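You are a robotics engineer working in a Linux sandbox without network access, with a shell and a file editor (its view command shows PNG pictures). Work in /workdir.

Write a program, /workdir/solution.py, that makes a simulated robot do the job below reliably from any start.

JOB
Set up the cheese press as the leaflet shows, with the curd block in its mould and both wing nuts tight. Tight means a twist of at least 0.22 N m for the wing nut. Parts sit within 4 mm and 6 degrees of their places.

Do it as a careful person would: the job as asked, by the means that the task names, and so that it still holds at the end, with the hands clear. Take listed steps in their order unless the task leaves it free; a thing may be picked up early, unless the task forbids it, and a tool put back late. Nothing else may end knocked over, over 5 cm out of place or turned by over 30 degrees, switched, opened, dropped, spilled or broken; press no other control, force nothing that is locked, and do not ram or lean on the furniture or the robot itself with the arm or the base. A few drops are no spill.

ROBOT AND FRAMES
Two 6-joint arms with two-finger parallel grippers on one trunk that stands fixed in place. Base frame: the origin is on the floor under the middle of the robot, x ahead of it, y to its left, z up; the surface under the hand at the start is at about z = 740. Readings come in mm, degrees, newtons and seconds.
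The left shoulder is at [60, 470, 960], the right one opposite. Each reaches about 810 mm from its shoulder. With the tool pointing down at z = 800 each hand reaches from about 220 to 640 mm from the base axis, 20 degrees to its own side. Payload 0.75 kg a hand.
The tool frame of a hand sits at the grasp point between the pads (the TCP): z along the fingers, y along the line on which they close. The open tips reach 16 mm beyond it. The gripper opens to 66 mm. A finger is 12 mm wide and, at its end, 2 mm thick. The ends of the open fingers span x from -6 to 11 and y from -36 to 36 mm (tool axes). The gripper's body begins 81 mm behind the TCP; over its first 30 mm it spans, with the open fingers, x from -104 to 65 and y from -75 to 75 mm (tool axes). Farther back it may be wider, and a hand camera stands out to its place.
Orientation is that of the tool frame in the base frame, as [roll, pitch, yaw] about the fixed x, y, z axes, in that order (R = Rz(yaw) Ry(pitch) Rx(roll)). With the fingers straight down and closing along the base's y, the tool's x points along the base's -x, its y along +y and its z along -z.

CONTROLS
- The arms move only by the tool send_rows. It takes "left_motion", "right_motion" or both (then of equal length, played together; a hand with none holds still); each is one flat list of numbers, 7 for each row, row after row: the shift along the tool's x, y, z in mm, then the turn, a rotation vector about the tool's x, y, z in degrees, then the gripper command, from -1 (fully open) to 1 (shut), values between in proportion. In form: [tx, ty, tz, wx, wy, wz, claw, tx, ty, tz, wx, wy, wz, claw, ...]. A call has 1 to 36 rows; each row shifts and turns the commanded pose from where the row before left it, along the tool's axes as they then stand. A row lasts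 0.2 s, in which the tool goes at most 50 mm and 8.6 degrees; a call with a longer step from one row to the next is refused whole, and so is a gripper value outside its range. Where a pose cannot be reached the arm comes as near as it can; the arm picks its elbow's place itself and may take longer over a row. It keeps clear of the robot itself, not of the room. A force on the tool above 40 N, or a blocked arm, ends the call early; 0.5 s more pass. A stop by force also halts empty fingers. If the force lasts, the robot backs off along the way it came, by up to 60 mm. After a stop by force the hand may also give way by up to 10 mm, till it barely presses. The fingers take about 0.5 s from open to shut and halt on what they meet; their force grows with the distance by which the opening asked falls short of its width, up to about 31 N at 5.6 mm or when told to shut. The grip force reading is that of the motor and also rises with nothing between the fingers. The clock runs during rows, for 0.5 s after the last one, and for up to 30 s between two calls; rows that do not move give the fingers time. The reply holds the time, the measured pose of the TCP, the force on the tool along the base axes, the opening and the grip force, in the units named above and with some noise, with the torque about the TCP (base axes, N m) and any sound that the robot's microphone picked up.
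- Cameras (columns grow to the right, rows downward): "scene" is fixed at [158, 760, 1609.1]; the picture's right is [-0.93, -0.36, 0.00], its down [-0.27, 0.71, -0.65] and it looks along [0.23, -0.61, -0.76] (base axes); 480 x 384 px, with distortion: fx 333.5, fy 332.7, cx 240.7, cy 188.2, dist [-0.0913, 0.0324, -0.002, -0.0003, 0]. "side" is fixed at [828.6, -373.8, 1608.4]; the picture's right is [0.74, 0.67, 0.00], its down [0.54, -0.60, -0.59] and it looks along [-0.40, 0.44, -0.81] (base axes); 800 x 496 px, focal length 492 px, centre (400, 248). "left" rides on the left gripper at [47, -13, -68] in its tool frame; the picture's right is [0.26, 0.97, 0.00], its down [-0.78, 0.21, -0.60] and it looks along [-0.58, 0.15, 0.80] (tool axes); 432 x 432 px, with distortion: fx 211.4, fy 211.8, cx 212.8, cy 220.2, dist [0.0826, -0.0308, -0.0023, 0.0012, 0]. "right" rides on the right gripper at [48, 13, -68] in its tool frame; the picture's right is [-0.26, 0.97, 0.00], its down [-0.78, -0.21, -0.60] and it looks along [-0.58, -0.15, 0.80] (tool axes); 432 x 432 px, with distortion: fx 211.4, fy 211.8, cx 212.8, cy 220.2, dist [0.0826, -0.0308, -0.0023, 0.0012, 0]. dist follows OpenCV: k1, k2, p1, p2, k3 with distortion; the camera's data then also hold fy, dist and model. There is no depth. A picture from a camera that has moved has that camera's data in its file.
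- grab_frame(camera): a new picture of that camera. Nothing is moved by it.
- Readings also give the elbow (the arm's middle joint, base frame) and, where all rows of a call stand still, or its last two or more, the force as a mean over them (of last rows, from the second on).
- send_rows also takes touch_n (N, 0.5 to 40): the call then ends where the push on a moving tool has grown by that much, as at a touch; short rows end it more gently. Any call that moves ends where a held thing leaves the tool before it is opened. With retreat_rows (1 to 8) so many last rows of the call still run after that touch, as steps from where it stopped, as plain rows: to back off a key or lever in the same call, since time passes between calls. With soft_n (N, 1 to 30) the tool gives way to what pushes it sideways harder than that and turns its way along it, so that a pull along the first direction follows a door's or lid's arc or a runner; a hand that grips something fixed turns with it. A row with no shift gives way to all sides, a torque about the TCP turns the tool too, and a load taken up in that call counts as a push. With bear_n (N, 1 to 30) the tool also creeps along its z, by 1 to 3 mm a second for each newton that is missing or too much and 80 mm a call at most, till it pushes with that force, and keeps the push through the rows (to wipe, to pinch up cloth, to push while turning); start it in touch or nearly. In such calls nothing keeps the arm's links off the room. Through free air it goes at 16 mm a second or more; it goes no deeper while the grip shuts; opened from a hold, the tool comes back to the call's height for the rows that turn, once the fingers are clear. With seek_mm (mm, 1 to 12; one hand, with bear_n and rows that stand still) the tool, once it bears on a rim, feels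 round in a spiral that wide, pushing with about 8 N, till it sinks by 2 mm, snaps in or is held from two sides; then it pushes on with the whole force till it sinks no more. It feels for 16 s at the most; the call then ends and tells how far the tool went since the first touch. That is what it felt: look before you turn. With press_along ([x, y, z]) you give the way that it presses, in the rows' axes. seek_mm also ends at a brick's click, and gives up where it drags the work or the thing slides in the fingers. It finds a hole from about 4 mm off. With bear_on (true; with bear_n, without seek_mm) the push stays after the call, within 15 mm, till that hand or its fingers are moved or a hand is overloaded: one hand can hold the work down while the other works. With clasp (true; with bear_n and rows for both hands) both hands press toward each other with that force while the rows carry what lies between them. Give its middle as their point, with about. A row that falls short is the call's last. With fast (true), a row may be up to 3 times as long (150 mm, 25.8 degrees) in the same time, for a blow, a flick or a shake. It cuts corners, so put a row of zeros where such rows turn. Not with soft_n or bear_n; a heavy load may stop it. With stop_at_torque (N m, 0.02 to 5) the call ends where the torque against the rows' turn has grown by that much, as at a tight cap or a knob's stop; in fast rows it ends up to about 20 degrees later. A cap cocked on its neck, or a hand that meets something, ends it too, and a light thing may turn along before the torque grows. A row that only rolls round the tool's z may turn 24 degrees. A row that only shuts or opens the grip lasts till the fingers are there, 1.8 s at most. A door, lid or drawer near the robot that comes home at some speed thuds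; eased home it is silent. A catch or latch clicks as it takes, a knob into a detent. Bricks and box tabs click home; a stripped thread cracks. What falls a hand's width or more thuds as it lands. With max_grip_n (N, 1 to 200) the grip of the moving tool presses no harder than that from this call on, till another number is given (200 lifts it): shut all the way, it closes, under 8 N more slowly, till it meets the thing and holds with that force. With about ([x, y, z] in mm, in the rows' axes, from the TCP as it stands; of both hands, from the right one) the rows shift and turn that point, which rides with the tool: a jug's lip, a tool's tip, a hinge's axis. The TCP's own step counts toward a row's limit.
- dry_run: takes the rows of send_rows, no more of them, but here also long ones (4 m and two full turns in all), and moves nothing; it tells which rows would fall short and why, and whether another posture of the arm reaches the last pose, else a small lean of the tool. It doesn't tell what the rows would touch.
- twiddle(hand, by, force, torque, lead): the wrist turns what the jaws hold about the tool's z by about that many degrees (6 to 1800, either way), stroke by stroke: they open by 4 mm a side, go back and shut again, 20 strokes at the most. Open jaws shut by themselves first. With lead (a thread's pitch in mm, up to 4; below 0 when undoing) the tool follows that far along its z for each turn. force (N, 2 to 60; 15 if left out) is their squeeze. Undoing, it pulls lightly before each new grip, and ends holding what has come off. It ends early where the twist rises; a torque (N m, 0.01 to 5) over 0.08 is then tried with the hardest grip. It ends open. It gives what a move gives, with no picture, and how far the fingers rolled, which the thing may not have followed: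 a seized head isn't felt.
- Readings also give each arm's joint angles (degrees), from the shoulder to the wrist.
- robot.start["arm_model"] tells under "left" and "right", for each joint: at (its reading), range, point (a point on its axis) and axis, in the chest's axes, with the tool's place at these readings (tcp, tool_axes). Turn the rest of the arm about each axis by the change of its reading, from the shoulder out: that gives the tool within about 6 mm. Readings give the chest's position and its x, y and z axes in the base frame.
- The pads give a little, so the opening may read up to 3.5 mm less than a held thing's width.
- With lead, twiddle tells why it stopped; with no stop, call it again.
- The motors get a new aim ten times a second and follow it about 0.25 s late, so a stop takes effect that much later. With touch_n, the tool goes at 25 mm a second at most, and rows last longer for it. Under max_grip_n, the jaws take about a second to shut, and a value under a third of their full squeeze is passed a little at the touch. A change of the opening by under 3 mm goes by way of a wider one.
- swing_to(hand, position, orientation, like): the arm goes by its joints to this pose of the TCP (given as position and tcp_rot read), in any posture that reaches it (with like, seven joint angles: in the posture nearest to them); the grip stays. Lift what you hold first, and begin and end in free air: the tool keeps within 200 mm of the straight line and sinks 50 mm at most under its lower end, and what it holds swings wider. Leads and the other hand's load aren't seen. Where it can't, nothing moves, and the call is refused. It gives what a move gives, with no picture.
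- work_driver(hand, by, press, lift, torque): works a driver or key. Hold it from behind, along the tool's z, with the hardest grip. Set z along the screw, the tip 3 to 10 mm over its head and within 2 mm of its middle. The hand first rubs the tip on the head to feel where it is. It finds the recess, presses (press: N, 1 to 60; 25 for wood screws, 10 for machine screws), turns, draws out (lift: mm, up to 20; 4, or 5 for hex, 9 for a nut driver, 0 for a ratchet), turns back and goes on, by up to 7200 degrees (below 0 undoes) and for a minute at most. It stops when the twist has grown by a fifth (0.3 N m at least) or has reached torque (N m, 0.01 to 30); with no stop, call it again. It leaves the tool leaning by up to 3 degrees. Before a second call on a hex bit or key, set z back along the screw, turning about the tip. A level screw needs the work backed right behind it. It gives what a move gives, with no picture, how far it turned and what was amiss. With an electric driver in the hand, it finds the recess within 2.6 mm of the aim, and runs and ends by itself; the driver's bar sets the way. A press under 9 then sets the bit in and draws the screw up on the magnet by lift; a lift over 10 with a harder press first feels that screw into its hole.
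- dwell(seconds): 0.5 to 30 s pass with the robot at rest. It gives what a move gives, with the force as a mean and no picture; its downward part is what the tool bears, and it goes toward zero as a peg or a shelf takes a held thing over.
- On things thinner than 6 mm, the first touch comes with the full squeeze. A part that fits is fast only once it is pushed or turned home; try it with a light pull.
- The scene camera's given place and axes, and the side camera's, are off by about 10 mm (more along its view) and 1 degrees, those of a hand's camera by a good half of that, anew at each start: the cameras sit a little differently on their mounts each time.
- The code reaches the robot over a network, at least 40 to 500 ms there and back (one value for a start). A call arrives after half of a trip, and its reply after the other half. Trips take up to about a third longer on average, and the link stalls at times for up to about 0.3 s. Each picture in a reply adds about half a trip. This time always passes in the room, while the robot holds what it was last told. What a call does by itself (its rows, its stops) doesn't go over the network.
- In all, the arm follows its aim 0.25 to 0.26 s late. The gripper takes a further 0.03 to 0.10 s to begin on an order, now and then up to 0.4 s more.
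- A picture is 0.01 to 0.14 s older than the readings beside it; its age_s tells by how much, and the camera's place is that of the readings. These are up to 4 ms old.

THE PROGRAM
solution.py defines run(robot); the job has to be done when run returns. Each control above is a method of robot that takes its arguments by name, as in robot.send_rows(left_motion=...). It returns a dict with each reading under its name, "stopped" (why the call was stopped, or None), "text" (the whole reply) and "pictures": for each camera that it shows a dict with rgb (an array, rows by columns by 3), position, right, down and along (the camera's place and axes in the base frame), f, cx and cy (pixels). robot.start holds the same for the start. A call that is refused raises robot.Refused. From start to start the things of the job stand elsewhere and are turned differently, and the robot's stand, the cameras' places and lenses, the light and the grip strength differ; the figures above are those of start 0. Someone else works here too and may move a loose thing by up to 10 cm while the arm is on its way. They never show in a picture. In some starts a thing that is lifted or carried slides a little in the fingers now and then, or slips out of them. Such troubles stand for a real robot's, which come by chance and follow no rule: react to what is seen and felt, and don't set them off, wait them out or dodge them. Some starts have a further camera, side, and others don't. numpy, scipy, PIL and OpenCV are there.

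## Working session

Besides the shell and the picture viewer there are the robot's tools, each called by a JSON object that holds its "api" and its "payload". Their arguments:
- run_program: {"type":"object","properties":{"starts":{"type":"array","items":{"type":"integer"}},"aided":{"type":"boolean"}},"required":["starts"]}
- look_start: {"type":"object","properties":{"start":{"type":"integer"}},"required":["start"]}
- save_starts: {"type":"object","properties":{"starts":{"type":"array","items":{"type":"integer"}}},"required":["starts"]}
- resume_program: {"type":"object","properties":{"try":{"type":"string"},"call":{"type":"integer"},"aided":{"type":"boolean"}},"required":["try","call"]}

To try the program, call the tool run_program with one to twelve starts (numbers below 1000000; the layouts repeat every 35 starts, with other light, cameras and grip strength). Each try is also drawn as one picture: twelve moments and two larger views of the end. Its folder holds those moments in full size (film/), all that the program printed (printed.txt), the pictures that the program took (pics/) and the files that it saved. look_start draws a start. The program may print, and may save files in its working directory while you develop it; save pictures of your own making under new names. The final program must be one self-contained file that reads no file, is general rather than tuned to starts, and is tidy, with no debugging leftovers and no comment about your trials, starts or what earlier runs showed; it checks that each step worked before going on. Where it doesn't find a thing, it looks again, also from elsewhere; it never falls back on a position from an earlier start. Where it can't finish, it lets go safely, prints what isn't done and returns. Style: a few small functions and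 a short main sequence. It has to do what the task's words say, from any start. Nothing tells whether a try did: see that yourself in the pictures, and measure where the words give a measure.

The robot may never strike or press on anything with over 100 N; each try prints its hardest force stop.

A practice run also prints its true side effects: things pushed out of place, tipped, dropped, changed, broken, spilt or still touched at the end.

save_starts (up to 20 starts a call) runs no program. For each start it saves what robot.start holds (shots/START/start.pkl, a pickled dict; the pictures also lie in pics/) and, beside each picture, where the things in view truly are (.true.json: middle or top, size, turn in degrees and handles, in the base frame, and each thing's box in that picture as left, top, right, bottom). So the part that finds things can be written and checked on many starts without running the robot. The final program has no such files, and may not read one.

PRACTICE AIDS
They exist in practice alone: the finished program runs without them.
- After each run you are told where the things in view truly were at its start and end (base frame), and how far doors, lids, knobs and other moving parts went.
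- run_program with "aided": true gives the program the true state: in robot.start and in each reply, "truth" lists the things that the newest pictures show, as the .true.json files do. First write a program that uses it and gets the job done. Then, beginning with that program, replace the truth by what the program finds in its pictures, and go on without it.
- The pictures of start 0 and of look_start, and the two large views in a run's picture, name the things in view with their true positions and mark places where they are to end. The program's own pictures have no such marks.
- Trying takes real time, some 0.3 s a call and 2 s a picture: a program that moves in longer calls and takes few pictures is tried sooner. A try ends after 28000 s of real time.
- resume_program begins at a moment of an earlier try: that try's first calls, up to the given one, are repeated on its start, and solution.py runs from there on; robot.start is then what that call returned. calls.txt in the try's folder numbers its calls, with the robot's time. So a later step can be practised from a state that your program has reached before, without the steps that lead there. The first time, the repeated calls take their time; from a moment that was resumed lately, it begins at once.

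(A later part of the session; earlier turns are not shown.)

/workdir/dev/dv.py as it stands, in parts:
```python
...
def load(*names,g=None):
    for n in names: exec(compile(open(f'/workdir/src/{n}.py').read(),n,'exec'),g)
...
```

{"api": "run_program", "payload": {"starts": [1025,1026,1027,1028,1029,1030,1031,1032,1033,1034,1035,1036], "aided": false}}

```text
start 1025: the program ran to its end; ended at 1297 s after 747 calls; force stops 0; side effects: none; picture: runs/044_start1025/film.png
truly, at the start (base frame, mm): press base middle [397.0, 43.0, 827.0], turned 70.0 degrees; drain grid middle [605.0, 319.0, 746.0], turned -166.0 degrees; cheese mould middle [423.0, 265.0, 765.0], turned 14.0 degrees; curd block middle [477.0, 406.0, 772.0], turned 62.0 degrees; press block middle [332.0, -240.0, 760.0], turned -119.0 degrees; cross bar middle [611.0, 55.0, 749.0], turned 56.0 degrees; spacer sleeve middle [510.0, -225.0, 750.0], turned 157.0 degrees; spacer sleeve middle [659.0, -129.0, 750.0], turned 92.0 degrees; wing nut middle [561.0, -308.0, 752.0], turned 179.0 degrees; wing nut middle [455.0, -211.0, 752.0], turned 40.0 degrees
truly, at the end (base frame, mm): press base middle [339.0, -52.0, 827.0], turned 123.0 degrees; drain grid middle [338.0, -52.0, 781.0], turned 123.0 degrees; cheese mould middle [338.0, -52.0, 812.0], turned 123.0 degrees; curd block middle [338.0, -52.0, 807.0], turned -58.0 degrees; press block middle [338.0, -53.0, 847.0], turned -57.0 degrees; cross bar middle [339.0, -53.0, 876.0], turned 123.0 degrees; spacer sleeve middle [386.0, -126.0, 895.0], turned -171.0 degrees; spacer sleeve middle [291.0, 22.0, 895.0], turned 121.0 degrees; wing nut middle [387.0, -126.0, 917.0], turned 40.0 degrees; wing nut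 middle [292.0, 22.0, 917.0], turned 138.0 degrees; curd board middle [426.0, 428.0, 746.0], turned -84.0 degrees
Trying again: the base does not show where it was.
The press is set up.

start 1026: the program ran to its end; ended at 1244 s after 740 calls; force stops 0; side effects: none; picture: runs/044_start1026/film.png
truly, at the start (base frame, mm): press base middle [460.0, -61.0, 827.0], turned -155.0 degrees; drain grid middle [533.0, 165.0, 746.0], turned -60.0 degrees; cheese mould middle [386.0, 116.0, 765.0], turned 179.0 degrees; curd block middle [344.0, 339.0, 770.0], turned 120.0 degrees; press block middle [351.0, -347.0, 760.0], turned 81.0 degrees; cross bar middle [532.0, -322.0, 749.0], turned -91.0 degrees; spacer sleeve middle [331.0, -492.0, 750.0], turned -103.0 degrees; spacer sleeve middle [467.0, -431.0, 750.0], turned -116.0 degrees; wing nut middle [448.0, -368.0, 752.0], turned 33.0 degrees; wing nut middle [593.0, -357.0, 752.0], turned 37.0 degrees; curd board middle [364.0, 276.0, 746.0], turned -104.0 degrees
truly, at the end (base frame, mm): press base middle [339.0, -46.0, 827.0], turned 126.0 degrees; drain grid middle [338.0, -46.0, 781.0], turned -54.0 degrees; cheese mould middle [338.0, -46.0, 812.0], turned -54.0 degrees; curd block middle [337.0, -46.0, 807.0], turned -55.0 degrees; press block middle [338.0, -48.0, 847.0], turned 126.0 degrees; cross bar middle [339.0, -46.0, 876.0], turned 125.0 degrees; spacer sleeve middle [390.0, -118.0, 895.0], turned 154.0 degrees; spacer sleeve middle [287.0, 25.0, 895.0], turned 139.0 degrees; wing nut middle [288.0, 25.0, 917.0], turned -75.0 degrees; wing nut middle [391.0, -117.0, 917.0], turned -138.0 degrees; curd board middle [364.0, 276.0, 746.0], turned -104.0 degrees
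The press is set up.

start 1027: the program ran to its end; ended at 1410 s after 840 calls; force stops 0; side effects: none; picture: runs/044_start1027/film.png
truly, at the start (base frame, mm): press base middle [338.0, -15.0, 827.0], turned -174.0 degrees; drain grid middle [510.0, 151.0, 746.0], turned -71.0 degrees; cheese mould middle [339.0, 142.0, 765.0], turned 19.0 degrees; curd block middle [502.0, 334.0, 768.0], turned 75.0 degrees; press block middle [603.0, -60.0, 760.0], turned 89.0 degrees; cross bar middle [674.0, -307.0, 749.0], turned -47.0 degrees; spacer sleeve middle [372.0, -190.0, 750.0], turned -82.0 degrees; spacer sleeve middle [402.0, -254.0, 750.0], turned -150.0 degrees; wing nut middle [426.0, -381.0, 752.0], turned 128.0 degrees; wing nut middle [509.0, -221.0, 752.0], turned 56.0 degrees; curd board middle [589.0, 330.0, 746.0], turned -89.0 degrees
truly, at the end (base frame, mm): press base middle [335.0, -46.0, 827.0], turned 128.0 degrees; drain grid middle [335.0, -47.0, 781.0], turned -51.0 degrees; cheese mould middle [335.0, -47.0, 812.0], turned 128.0 degrees; curd block middle [335.0, -44.0, 807.0], turned 129.0 degrees; press block middle [335.0, -48.0, 847.0], turned -51.0 degrees; cross bar middle [335.0, -47.0, 876.0], turned -51.0 degrees; spacer sleeve middle [281.0, 23.0, 895.0], turned -44.0 degrees; spacer sleeve middle [390.0, -115.0, 895.0], turned 128.0 degrees; wing nut middle [390.0, -115.0, 917.0], turned 49.0 degrees; wing nut middle [280.0, 22.0, 917.0], turned 122.0 degrees
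Trying again: the block has shifted in the fingers.
Trying again: the part has left the fingers.
Trying again: the part has left the fingers.
The press is set up.

start 1028: the program ran to its end; ended at 1105 s after 717 calls; force stops 0; side effects: none; picture: runs/044_start1028/film.png
truly, at the start (base frame, mm): press base middle [498.0, 38.0, 827.0], turned -94.0 degrees; drain grid middle [541.0, 289.0, 746.0], turned -92.0 degrees; cheese mould middle [377.0, 225.0, 765.0], turned 167.0 degrees; curd block middle [606.0, 453.0, 772.0], turned 17.0 degrees; press block middle [344.0, -20.0, 760.0], turned -141.0 degrees; cross bar middle [589.0, -257.0, 749.0], turned 91.0 degrees; spacer sleeve middle [516.0, -163.0, 750.0], turned 148.0 degrees; spacer sleeve middle [447.0, -237.0, 750.0], turned -140.0 degrees; wing nut middle [677.0, -204.0, 752.0], turned 119.0 degrees; wing nut middle [630.0, 50.0, 752.0], turned -101.0 degrees
truly, at the end (base frame, mm): press base middle [340.0, -48.0, 827.0], turned -52.0 degrees; drain grid middle [341.0, -47.0, 781.0], turned 128.0 degrees; cheese mould middle [340.0, -47.0, 812.0], turned 128.0 degrees; curd block middle [339.0, -47.0, 807.0], turned -52.0 degrees; press block middle [341.0, -47.0, 847.0], turned -52.0 degrees; cross bar middle [341.0, -48.0, 876.0], turned -52.0 degrees; spacer sleeve middle [394.0, -117.0, 895.0], turned -56.0 degrees; spacer sleeve middle [286.0, 21.0, 895.0], turned 48.0 degrees; wing nut middle [286.0, 21.0, 917.0], turned 113.0 degrees; wing nut middle [395.0, -117.0, 917.0], turned 44.0 degrees; curd board middle [555.0, 438.0, 746.0], turned -85.0 degrees
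The press is set up.

start 1029: the program ran to its end; ended at 1302 s after 819 calls; force stops 0; side effects: none; picture: runs/044_start1029/film.png
truly, at the start (base frame, mm): press base middle [488.0, 51.0, 827.0], turned -166.0 degrees; drain grid middle [562.0, 267.0, 746.0], turned -51.0 degrees; cheese mould middle [249.0, 113.0, 765.0], turned -81.0 degrees; curd block middle [382.0, 493.0, 760.0], turned 56.0 degrees; press block middle [430.0, -159.0, 760.0], turned -42.0 degrees; cross bar middle [594.0, -241.0, 749.0], turned -95.0 degrees; spacer sleeve middle [527.0, -354.0, 750.0], turned -101.0 degrees; spacer sleeve middle [331.0, -282.0, 750.0], turned 80.0 degrees; wing nut middle [312.0, -213.0, 752.0], turned 130.0 degrees; wing nut middle [468.0, -264.0, 752.0], turned -66.0 degrees; curd board middle [367.0, 398.0, 746.0], turned -105.0 degrees
truly, at the end (base frame, mm): press base middle [336.0, -44.0, 827.0], turned 128.0 degrees; drain grid middle [337.0, -43.0, 781.0], turned -52.0 degrees; cheese mould middle [336.0, -43.0, 812.0], turned 128.0 degrees; curd block middle [335.0, -42.0, 807.0], turned 128.0 degrees; press block middle [337.0, -44.0, 847.0], turned 128.0 degrees; cross bar middle [337.0, -44.0, 876.0], turned 128.0 degrees; spacer sleeve middle [390.0, -114.0, 895.0], turned 145.0 degrees; spacer sleeve middle [282.0, 25.0, 895.0], turned 0.0 degrees; wing nut middle [282.0, 25.0, 917.0], turned 7.0 degrees; wing nut middle [391.0, -114.0, 917.0], turned 49.0 degrees; curd board middle [367.0, 397.0, 746.0], turned -105.0 degrees
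Trying again: the fingers do not get round the grid.
The press is set up.

start 1030: the program ran to its end; ended at 1318 s after 707 calls; force stops 0; side effects: none; picture: runs/044_start1030/film.png
truly, at the start (base frame, mm): press base middle [489.0, 44.0, 827.0], turned -92.0 degrees; drain grid middle [521.0, 254.0, 746.0], turned 100.0 degrees; cheese mould middle [246.0, 191.0, 765.0], turned -34.0 degrees; curd block middle [552.0, 492.0, 766.0], turned 99.0 degrees; press block middle [231.0, -116.0, 760.0], turned -122.0 degrees; cross bar middle [578.0, -199.0, 749.0], turned 5.0 degrees; spacer sleeve middle [440.0, -399.0, 750.0], turned 180.0 degrees; spacer sleeve middle [330.0, -304.0, 750.0], turned 36.0 degrees; wing nut middle [293.0, -5.0, 752.0], turned 139.0 degrees; wing nut middle [499.0, -398.0, 752.0], turned 20.0 degrees; leaflet middle [720.0, 135.0, 873.0], turned -99.0 degrees; curd board middle [462.0, 434.0, 746.0], turned -94.0 degrees
truly, at the end (base frame, mm): press base middle [334.0, -50.0, 827.0], turned -52.0 degrees; drain grid middle [333.0, -51.0, 781.0], turned -52.0 degrees; cheese mould middle [333.0, -52.0, 812.0], turned 128.0 degrees; curd block middle [332.0, -51.0, 807.0], turned 128.0 degrees; press block middle [333.0, -51.0, 847.0], turned -52.0 degrees; cross bar middle [333.0, -51.0, 876.0], turned -52.0 degrees; spacer sleeve middle [280.0, 19.0, 895.0], turned 48.0 degrees; spacer sleeve middle [387.0, -121.0, 895.0], turned -78.0 degrees; wing nut middle [280.0, 19.0, 917.0], turned 118.0 degrees; wing nut middle [387.0, -120.0, 917.0], turned -135.0 degrees; curd board middle [461.0, 434.0, 746.0], turned -94.0 degrees
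The press is set up.

start 1031: the program ran to its end; ended at 1465 s after 883 calls; force stops 0; side effects: none; picture: runs/044_start1031/film.png
truly, at the start (base frame, mm): press base middle [436.0, 149.0, 827.0], turned 177.0 degrees; drain grid middle [408.0, 326.0, 746.0], turned -173.0 degrees; cheese mould middle [641.0, 80.0, 765.0], turned 102.0 degrees; curd block middle [316.0, 344.0, 767.0], turned -45.0 degrees; press block middle [510.0, -310.0, 760.0], turned -172.0 degrees; cross bar middle [638.0, -170.0, 749.0], turned 95.0 degrees; spacer sleeve middle [507.0, -127.0, 750.0], turned -107.0 degrees; spacer sleeve middle [398.0, -330.0, 750.0], turned 134.0 degrees; wing nut middle [424.0, -65.0, 752.0], turned -140.0 degrees; wing nut middle [428.0, 11.0, 752.0], turned 11.0 degrees
truly, at the end (base frame, mm): press base middle [332.0, -55.0, 827.0], turned 130.0 degrees; drain grid middle [332.0, -54.0, 781.0], turned -50.0 degrees; cheese mould middle [330.0, -55.0, 812.0], turned -50.0 degrees; curd block middle [331.0, -54.0, 807.0], turned 130.0 degrees; press block middle [330.0, -57.0, 847.0], turned -50.0 degrees; cross bar middle [332.0, -56.0, 876.0], turned -50.0 degrees; spacer sleeve middle [274.0, 12.0, 895.0], turned 169.0 degrees; spacer sleeve middle [388.0, -123.0, 895.0], turned -43.0 degrees; wing nut middle [389.0, -123.0, 917.0], turned 55.0 degrees; wing nut middle [275.0, 12.0, 917.0], turned 89.0 degrees; curd board middle [520.0, 470.0, 746.0], turned -90.0 degrees
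Trying again: the nut does not show where it was.
Trying again: the part has left the fingers.
Trying again: the bar does not show where it was.
The press is set up.

start 1032: the program ran to its end; ended at 1421 s after 917 calls; force stops 0; side effects: none; picture: runs/044_start1032/film.png
truly, at the start (base frame, mm): press base middle [412.0, 44.0, 827.0], turned -14.0 degrees; drain grid middle [590.0, 237.0, 746.0], turned -88.0 degrees; cheese mould middle [331.0, 238.0, 765.0], turned 34.0 degrees; curd block middle [662.0, 276.0, 766.0], turned 171.0 degrees; press block middle [508.0, -158.0, 760.0], turned -26.0 degrees; cross bar middle [621.0, -57.0, 749.0], turned -89.0 degrees; spacer sleeve middle [348.0, -198.0, 750.0], turned 26.0 degrees; spacer sleeve middle [652.0, -319.0, 750.0], turned -46.0 degrees; wing nut middle [405.0, -141.0, 752.0], turned 103.0 degrees; wing nut middle [457.0, -324.0, 752.0], turned -24.0 degrees
truly, at the end (base frame, mm): press base middle [341.0, -47.0, 827.0], turned -55.0 degrees; drain grid middle [342.0, -46.0, 781.0], turned -55.0 degrees; cheese mould middle [342.0, -47.0, 812.0], turned 125.0 degrees; curd block middle [341.0, -45.0, 807.0], turned 125.0 degrees; press block middle [341.0, -46.0, 847.0], turned -55.0 degrees; cross bar middle [341.0, -48.0, 876.0], turned 125.0 degrees; spacer sleeve middle [392.0, -119.0, 895.0], turned -35.0 degrees; spacer sleeve middle [291.0, 25.0, 895.0], turned -2.0 degrees; wing nut middle [291.0, 25.0, 917.0], turned -86.0 degrees; wing nut middle [392.0, -119.0, 917.0], turned -147.0 degrees; curd board middle [470.0, 370.0, 746.0], turned -90.0 degrees
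Trying again: the bar does not show where it was.
Trying again: the fingers have met the nut's wings.
The press is set up.

start 1033: the program ran to its end; ended at 1332 s after 778 calls; force stops 0; side effects: none; picture: runs/044_start1033/film.png
truly, at the start (base frame, mm): press base middle [407.0, -52.0, 827.0], turned -121.0 degrees; drain grid middle [651.0, 237.0, 746.0], turned 84.0 degrees; cheese mould middle [446.0, 168.0, 765.0], turned -143.0 degrees; curd block middle [641.0, 159.0, 766.0], turned 164.0 degrees; press block middle [642.0, -100.0, 760.0], turned -71.0 degrees; cross bar middle [674.0, -432.0, 749.0], turned -47.0 degrees; spacer sleeve middle [410.0, -337.0, 750.0], turned 49.0 degrees; spacer sleeve middle [300.0, -298.0, 750.0], turned -94.0 degrees; wing nut middle [367.0, -245.0, 752.0], turned 47.0 degrees; wing nut middle [478.0, -295.0, 752.0], turned 175.0 degrees; curd board middle [520.0, 320.0, 746.0], turned -90.0 degrees
truly, at the end (base frame, mm): press base middle [333.0, -49.0, 827.0], turned -54.0 degrees; drain grid middle [333.0, -49.0, 781.0], turned 126.0 degrees; cheese mould middle [334.0, -49.0, 812.0], turned -54.0 degrees; curd block middle [333.0, -47.0, 807.0], turned -54.0 degrees; press block middle [334.0, -50.0, 847.0], turned 126.0 degrees; cross bar middle [333.0, -51.0, 876.0], turned -54.0 degrees; spacer sleeve middle [385.0, -121.0, 895.0], turned 85.0 degrees; spacer sleeve middle [282.0, 21.0, 895.0], turned -30.0 degrees; wing nut middle [282.0, 22.0, 917.0], turned 104.0 degrees; wing nut middle [385.0, -121.0, 917.0], turned -129.0 degrees; curd board middle [520.0, 320.0, 746.0], turned -90.0 degrees
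The press is set up.

start 1034: the program ran to its end; ended at 1671 s after 1093 calls; force stops 0; side effects: none; picture: runs/044_start1034/film.png
truly, at the start (base frame, mm): press base middle [580.0, 120.0, 827.0], turned -90.0 degrees; drain grid middle [611.0, 346.0, 746.0], turned -168.0 degrees; cheese mould middle [336.0, 286.0, 765.0], turned -66.0 degrees; curd block middle [650.0, 365.0, 772.0], turned -154.0 degrees; press block middle [401.0, 90.0, 760.0], turned -124.0 degrees; cross bar middle [720.0, -172.0, 749.0], turned -43.0 degrees; spacer sleeve middle [422.0, -127.0, 750.0], turned -150.0 degrees; spacer sleeve middle [454.0, -232.0, 750.0], turned -54.0 degrees; wing nut middle [576.0, -202.0, 752.0], turned -73.0 degrees; wing nut middle [700.0, 211.0, 752.0], turned -103.0 degrees
truly, at the end (base frame, mm): press base middle [343.0, -46.0, 827.0], turned -54.0 degrees; drain grid middle [343.0, -48.0, 781.0], turned 126.0 degrees; cheese mould middle [343.0, -47.0, 812.0], turned 126.0 degrees; curd block middle [341.0, -46.0, 807.0], turned 126.0 degrees; press block middle [343.0, -49.0, 847.0], turned 126.0 degrees; cross bar middle [343.0, -46.0, 876.0], turned -54.0 degrees; spacer sleeve middle [291.0, 26.0, 895.0], turned 173.0 degrees; spacer sleeve middle [395.0, -117.0, 895.0], turned -104.0 degrees; wing nut middle [395.0, -117.0, 917.0], turned -122.0 degrees; wing nut middle [292.0, 25.0, 917.0], turned 165.0 degrees; curd board middle [570.0, 470.0, 746.0], turned -90.0 degrees
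Trying again: the part has left the fingers.
Trying again: the curd has shifted in the fingers.
Trying again: the part has left the fingers.
Trying again: the part has left the fingers.
Trying again: the sleeve has shifted in the fingers.
Trying again: the nut was not caught.
The press is set up.

start 1035: the program ran to its end; ended at 1101 s after 753 calls; force stops 0; side effects: none; picture: runs/044_start1035/film.png
truly, at the start (base frame, mm): press base middle [521.0, 40.0, 827.0], turned -86.0 degrees; drain grid middle [589.0, 241.0, 746.0], turned 168.0 degrees; cheese mould middle [317.0, 120.0, 765.0], turned -46.0 degrees; curd block middle [519.0, 403.0, 772.0], turned 10.0 degrees; press block middle [640.0, -294.0, 760.0], turned 121.0 degrees; cross bar middle [501.0, -152.0, 749.0], turned -165.0 degrees; spacer sleeve middle [402.0, -320.0, 750.0], turned 96.0 degrees; spacer sleeve middle [361.0, -326.0, 750.0], turned 170.0 degrees; wing nut middle [260.0, -134.0, 752.0], turned 56.0 degrees; wing nut middle [369.0, 6.0, 752.0], turned 8.0 degrees
truly, at the end (base frame, mm): press base middle [337.0, -56.0, 827.0], turned -55.0 degrees; drain grid middle [338.0, -56.0, 781.0], turned 125.0 degrees; cheese mould middle [338.0, -56.0, 812.0], turned -55.0 degrees; curd block middle [337.0, -55.0, 807.0], turned -55.0 degrees; press block middle [338.0, -57.0, 847.0], turned 125.0 degrees; cross bar middle [338.0, -57.0, 876.0], turned 126.0 degrees; spacer sleeve middle [287.0, 15.0, 895.0], turned 42.0 degrees; spacer sleeve middle [388.0, -129.0, 895.0], turned 52.0 degrees; wing nut middle [388.0, -128.0, 917.0], turned -129.0 degrees; wing nut middle [287.0, 16.0, 917.0], turned -33.0 degrees; curd board middle [560.0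, 387.0, 746.0], turned -102.0 degrees
The press is set up.

start 1036: the program ran to its end; ended at 1503 s after 772 calls; force stops 0; side effects: none; picture: runs/044_start1036/film.png
truly, at the start (base frame, mm): press base middle [385.0, 131.0, 827.0], turned 0.0 degrees; drain grid middle [587.0, 306.0, 746.0], turned 119.0 degrees; cheese mould middle [443.0, 327.0, 765.0], turned 169.0 degrees; curd block middle [378.0, 464.0, 772.0], turned -64.0 degrees; press block middle [287.0, -25.0, 760.0], turned 106.0 degrees; cross bar middle [622.0, -217.0, 749.0], turned -116.0 degrees; spacer sleeve middle [422.0, -114.0, 750.0], turned -158.0 degrees; spacer sleeve middle [465.0, -212.0, 750.0], turned -88.0 degrees; wing nut middle [555.0, 92.0, 752.0], turned -71.0 degrees; wing nut middle [517.0, -177.0, 752.0], turned -87.0 degrees; curd board middle [413.0, 433.0, 746.0], turned -87.0 degrees
truly, at the end (base frame, mm): press base middle [339.0, -50.0, 827.0], turned 128.0 degrees; drain grid middle [340.0, -49.0, 781.0], turned 128.0 degrees; cheese mould middle [340.0, -50.0, 812.0], turned 127.0 degrees; curd block middle [339.0, -47.0, 807.0], turned -53.0 degrees; press block middle [339.0, -51.0, 847.0], turned 128.0 degrees; cross bar middle [339.0, -51.0, 876.0], turned 128.0 degrees; spacer sleeve middle [286.0, 20.0, 895.0], turned 70.0 degrees; spacer sleeve middle [392.0, -120.0, 895.0], turned -50.0 degrees; wing nut middle [285.0, 20.0, 917.0], turned -8.0 degrees; wing nut middle [393.0, -120.0, 917.0], turned -131.0 degrees; curd board middle [413.0, 433.0, 746.0], turned -87.0 degrees
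The press is set up.
```

```bash
cd /workdir; md5sum solution.py /tmp/final_044.py runs/044_start1025/solution.py; ls runs/044_start1034 runs/044_start1034/film; head -c 600 runs/044_start1034/printed.txt; python3 - <<'E'
import numpy as np
# true end poses copied from the reply: x, y, yaw of base, grid, mould, curd, block, bar; then x, y of sleeves and nuts
R={1025:[(339,-52,123),(338,-52,123),(338,-52,123),(338,-52,-58),(338,-53,-57),(339,-53,123),(386,-126),(291,22),(387,-126),(292,22)],
1026:[(339,-46,126),(338,-46,-54),(338,-46,-54),(337,-46,-55),(338,-48,126),(339,-46,125),(390,-118),(287,25),(288,25),(391,-117)],
1027:[(335,-46,128),(335,-47,-51),(335,-47,128),(335,-44,129),(335,-48,-51),(335,-47,-51),(281,23),(390,-115),(390,-115),(280,22)],
1028:[(340,-48,-52),(341,-47,128),(340,-47,128),(339,-47,-52),(341,-47,-52),(341,-48,-52),(394,-117),(286,21),(286,21),(395,-117)],
1029:[(336,-44,128),(337,-43,-52),(336,-43,128),(335,-42,128),(337,-44,128),(337,-44,128),(390,-114),(282,25),(282,25),(391,-114)],
1030:[(334,-50,-52),(333,-51,-52),(333,-52,128),(332,-51,128),(333,-51,-52),(333,-51,-52),(280,19),(387,-121),(280,19),(387,-120)],
1031:[(332,-55,130),(332,-54,-50),(330,-55,-50),(331,-54,130),(330,-57,-50),(332,-56,-50),(274,12),(388,-123),(389,-123),(275,12)],
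1032:[(341,-47,-55),(342,-46,-55),(342,-47,125),(341,-45,125),(341,-46,-55),(341,-48,125),(392,-119),(291,25),(291,25),(392,-119)],
1033:[(333,-49,-54),(333,-49,126),(334,-49,-54),(333,-47,-54),(334,-50,126),(333,-51,-54),(385,-121),(282,21),(282,22),(385,-121)],
1034:[(343,-46,-54),(343,-48,126),(343,-47,126),(341,-46,126),(343,-49,126),(343,-46,-54),(291,26),(395,-117),(395,-117),(292,25)],
1035:[(337,-56,-55),(338,-56,125),(338,-56,-55),(337,-55,-55),(338,-57,125),(338,-57,126),(287,15),(388,-129),(388,-128),(287,16)],
1036:[(339,-50,128),(340,-49,128),(340,-50,127),(339,-47,-53),(339,-51,128),(339,-51,128),(286,20),(392,-120),(285,20),(393,-120)]}
for s,r in R.items():
    b=np.array(r[0][:2]); a=np.radians(r[0][2]); u=88*np.array((np.cos(a),np.sin(a)))
    print(s,'stack %.1f mm'%max(np.linalg.norm(np.array(p[:2])-b) for p in r[1:6]),'turn %d deg'%max(abs((p[2]-r[0][2]+90)%180-90) for p in r[1:6]),
          'rods %.1f mm'%max(min(np.linalg.norm(p-b-u),np.linalg.norm(p-b+u)) for p in r[6:]))
E
```

```text
141f6933def6906c3e5ea3d39c0729ca  solution.py
141f6933def6906c3e5ea3d39c0729ca  /tmp/final_044.py
141f6933def6906c3e5ea3d39c0729ca  runs/044_start1025/solution.py
runs/044_start1034:
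calls.txt
film
film.png
pics
printed.txt
solution.py

runs/044_start1034/film:
00_0s.png
01_68s.png
02_106s.png
03_202s.png
04_284s.png
05_405s.png
06_560s.png
07_766s.png
08_1008s.png
09_1244s.png
10_1463s.png
11_1671s.png
Trying again: the part has left the fingers.
Trying again: the curd has shifted in the fingers.
Trying again: the part has left the fingers.
Trying again: the part has left the fingers.
Trying again: the sleeve has shifted in the fingers.
Trying again: the nut was not caught.
The press is set up.
1025 stack 1.4 mm turn 1 deg rods 0.9 mm
1026 stack 2.2 mm turn 1 deg rods 1.1 mm
1027 stack 2.0 mm turn 1 deg rods 1.6 mm
1028 stack 1.4 mm turn 0 deg rods 0.9 mm
1029 stack 2.2 mm turn 0 deg rods 1.1 mm
1030 stack 2.2 mm turn 0 deg rods 2.0 mm
1031 stack 2.8 mm turn 0 deg rods 1.5 mm
1032 stack 2.0 mm turn 0 deg rods 0.5 mm
1033 stack 2.0 mm turn 0 deg rods 1.4 mm
1034 stack 3.0 mm turn 0 deg rods 0.9 mm
1035 stack 1.4 mm turn 1 deg rods 1.2 mm
1036 stack 3.0 mm turn 1 deg rods 1.3 mm
```

View /workdir/runs/044_start1034/film.png

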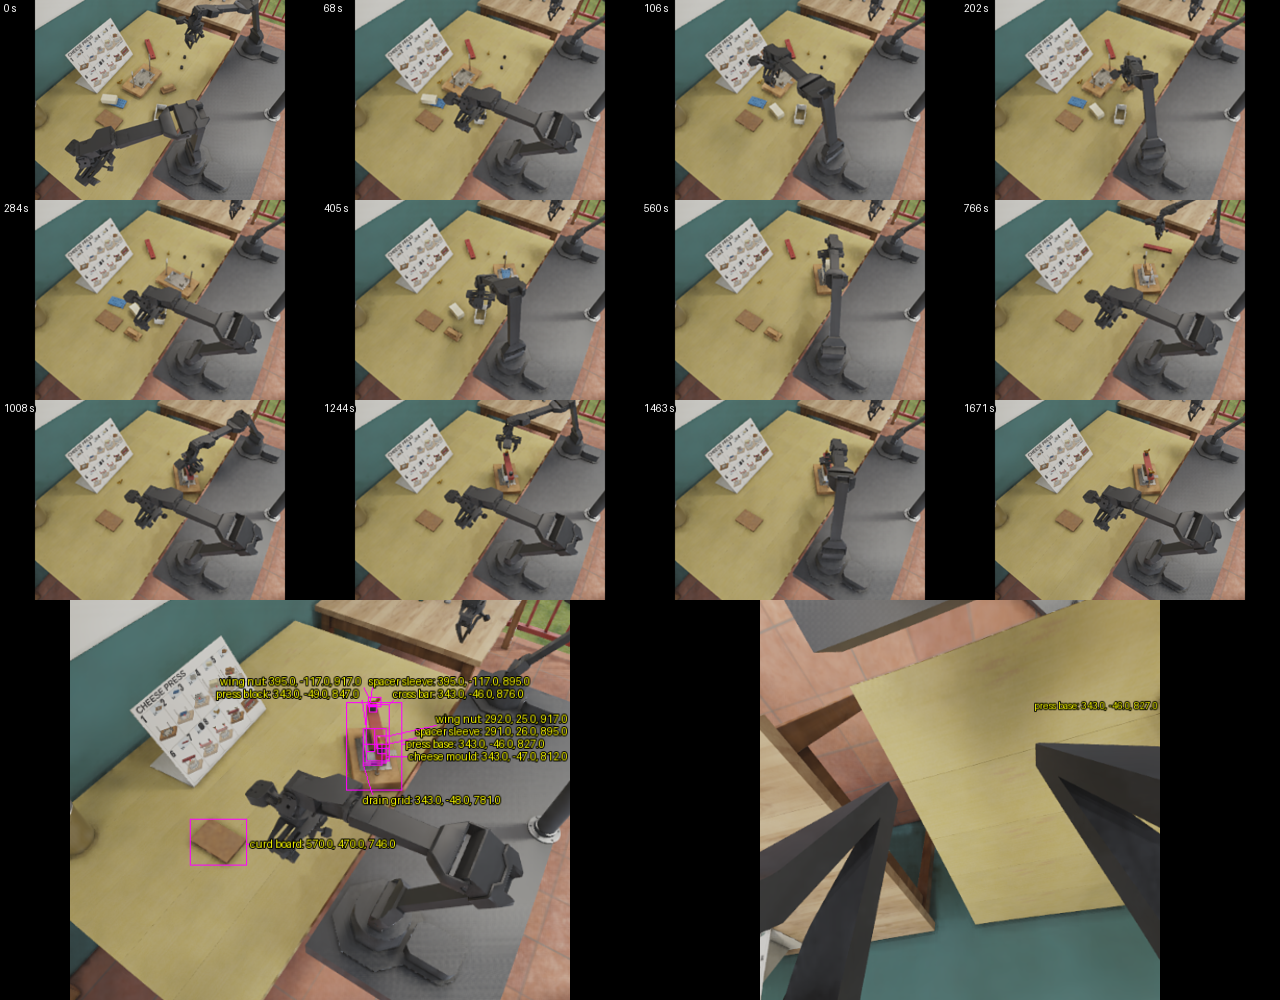

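```bash
cd /workdir; ls runs/044_start1034/pics | tail -6; tail -8 runs/044_start1034/calls.txt | cut -c1-220; grep -il "thud\|crack" runs/044_*/calls.txt; python3 - <<'E'
import glob,cv2,numpy as np,re,os
ims=[]
for s in range(1025,1037):
    f=sorted(glob.glob(f'runs/044_start{s}/pics/*left*.png')+glob.glob(f'runs/044_start{s}/pics/*left*.jpg'),key=lambda p:int(re.match(r'\d+',os.path.basename(p)).group()))
    im=cv2.imread(f[-1]); im=cv2.resize(im,(400,400)); im=np.clip(im*(150/np.percentile(im[...,1],80)),0,255).astype(np.uint8)
    cv2.putText(im,f'{s} {os.path.basename(f[-1])}',(4,392),0,.55,(0,0,255),1,cv2.LINE_AA); ims.append(im)
cv2.imwrite('view/ends_044.png',np.vstack([np.hstack(ims[i:i+4]) for i in (0,4,8)]))
E
```

```text
964_left.json
964_left.png
966_left.json
966_left.png
983_left.json
983_left.png
1086 1662.1 s send_rows
1087 1663.3 s send_rows
1088 1664.3 s send_rows
1089 1665.2 s send_rows
1090 1666.0 s send_rows
1091 1666.8 s send_rows
1092 1667.6 s swing_to
1093 1671.0 s send_rows
```

View /workdir/view/ends_044.png

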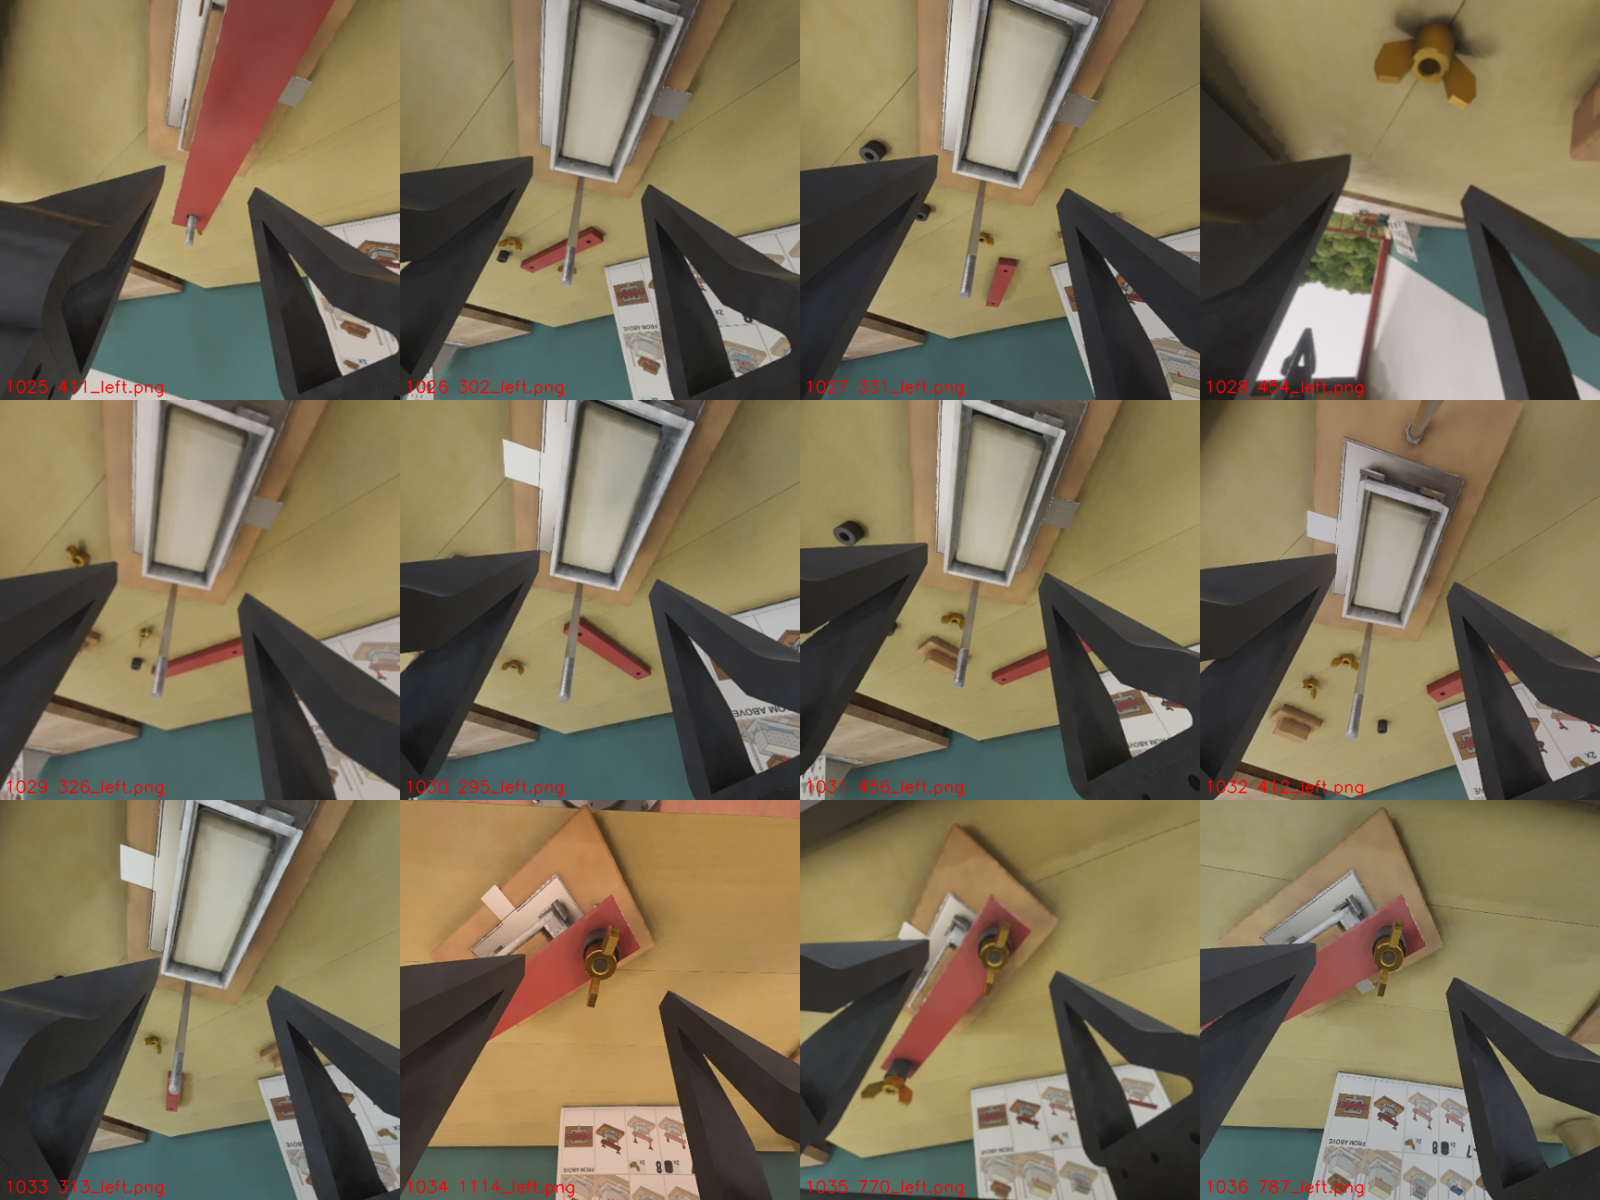

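```bash
cd /workdir; python3 - <<'E'
import glob,cv2,numpy as np,re,os,json
# for each try: the last hand picture, and the last one taken over the press before the bar went on
def num(p): return int(re.match(r'\d+',os.path.basename(p)).group())
def prep(f,s):
    im=cv2.resize(cv2.imread(f),(300,300),interpolation=cv2.INTER_AREA); im=np.clip(im*(150/np.percentile(im[...,1],80)),0,255).astype(np.uint8)
    cv2.putText(im,f'{s} {os.path.basename(f)[:-4]}',(4,293),0,.5,(0,0,255),1,cv2.LINE_AA); return im
ims=[]
for s in range(1025,1037):
    F=sorted([f for f in glob.glob(f'runs/044_start{s}/pics/*.png') if 'left' in f or 'right' in f],key=num)
    pick=None
    for f in F:
        j=json.load(open(f[:-3]+'json')); p=np.array(j['position']); im=cv2.imread(f).astype(float)+8
        red=(np.log(im[...,2]/im[...,1])>0.55).mean()
        if np.hypot(p[0]-337,p[1]+47)<110 and 880<p[2]<1100:
            if red>0.04 and pick and num(f)>300: break
            pick=f
    ims+=[prep(pick,s),prep(F[-1],s)]
cv2.imwrite('view/ends_044b.png',np.vstack([np.hstack(ims[i:i+6]) for i in range(0,24,6)]))
E
```

```text
(no output)
```

View /workdir/view/ends_044b.png

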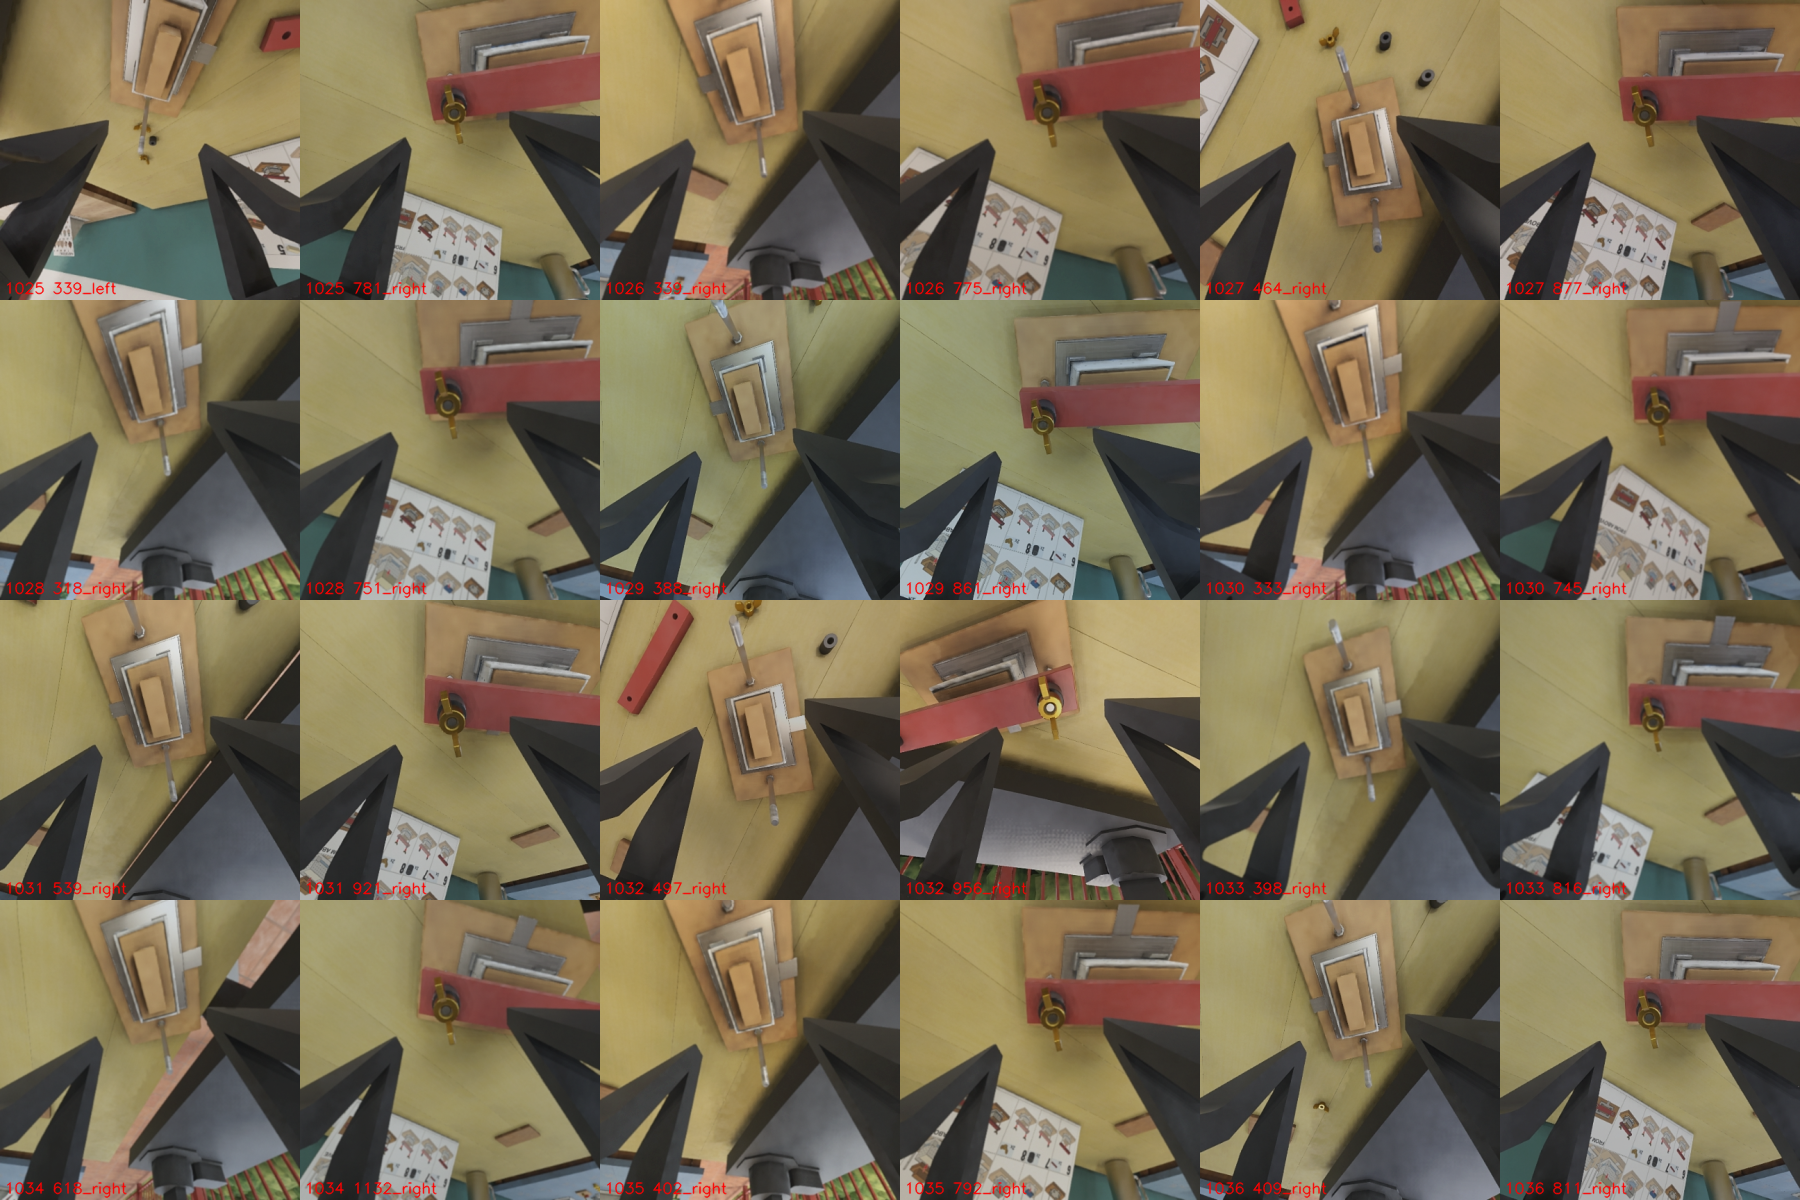

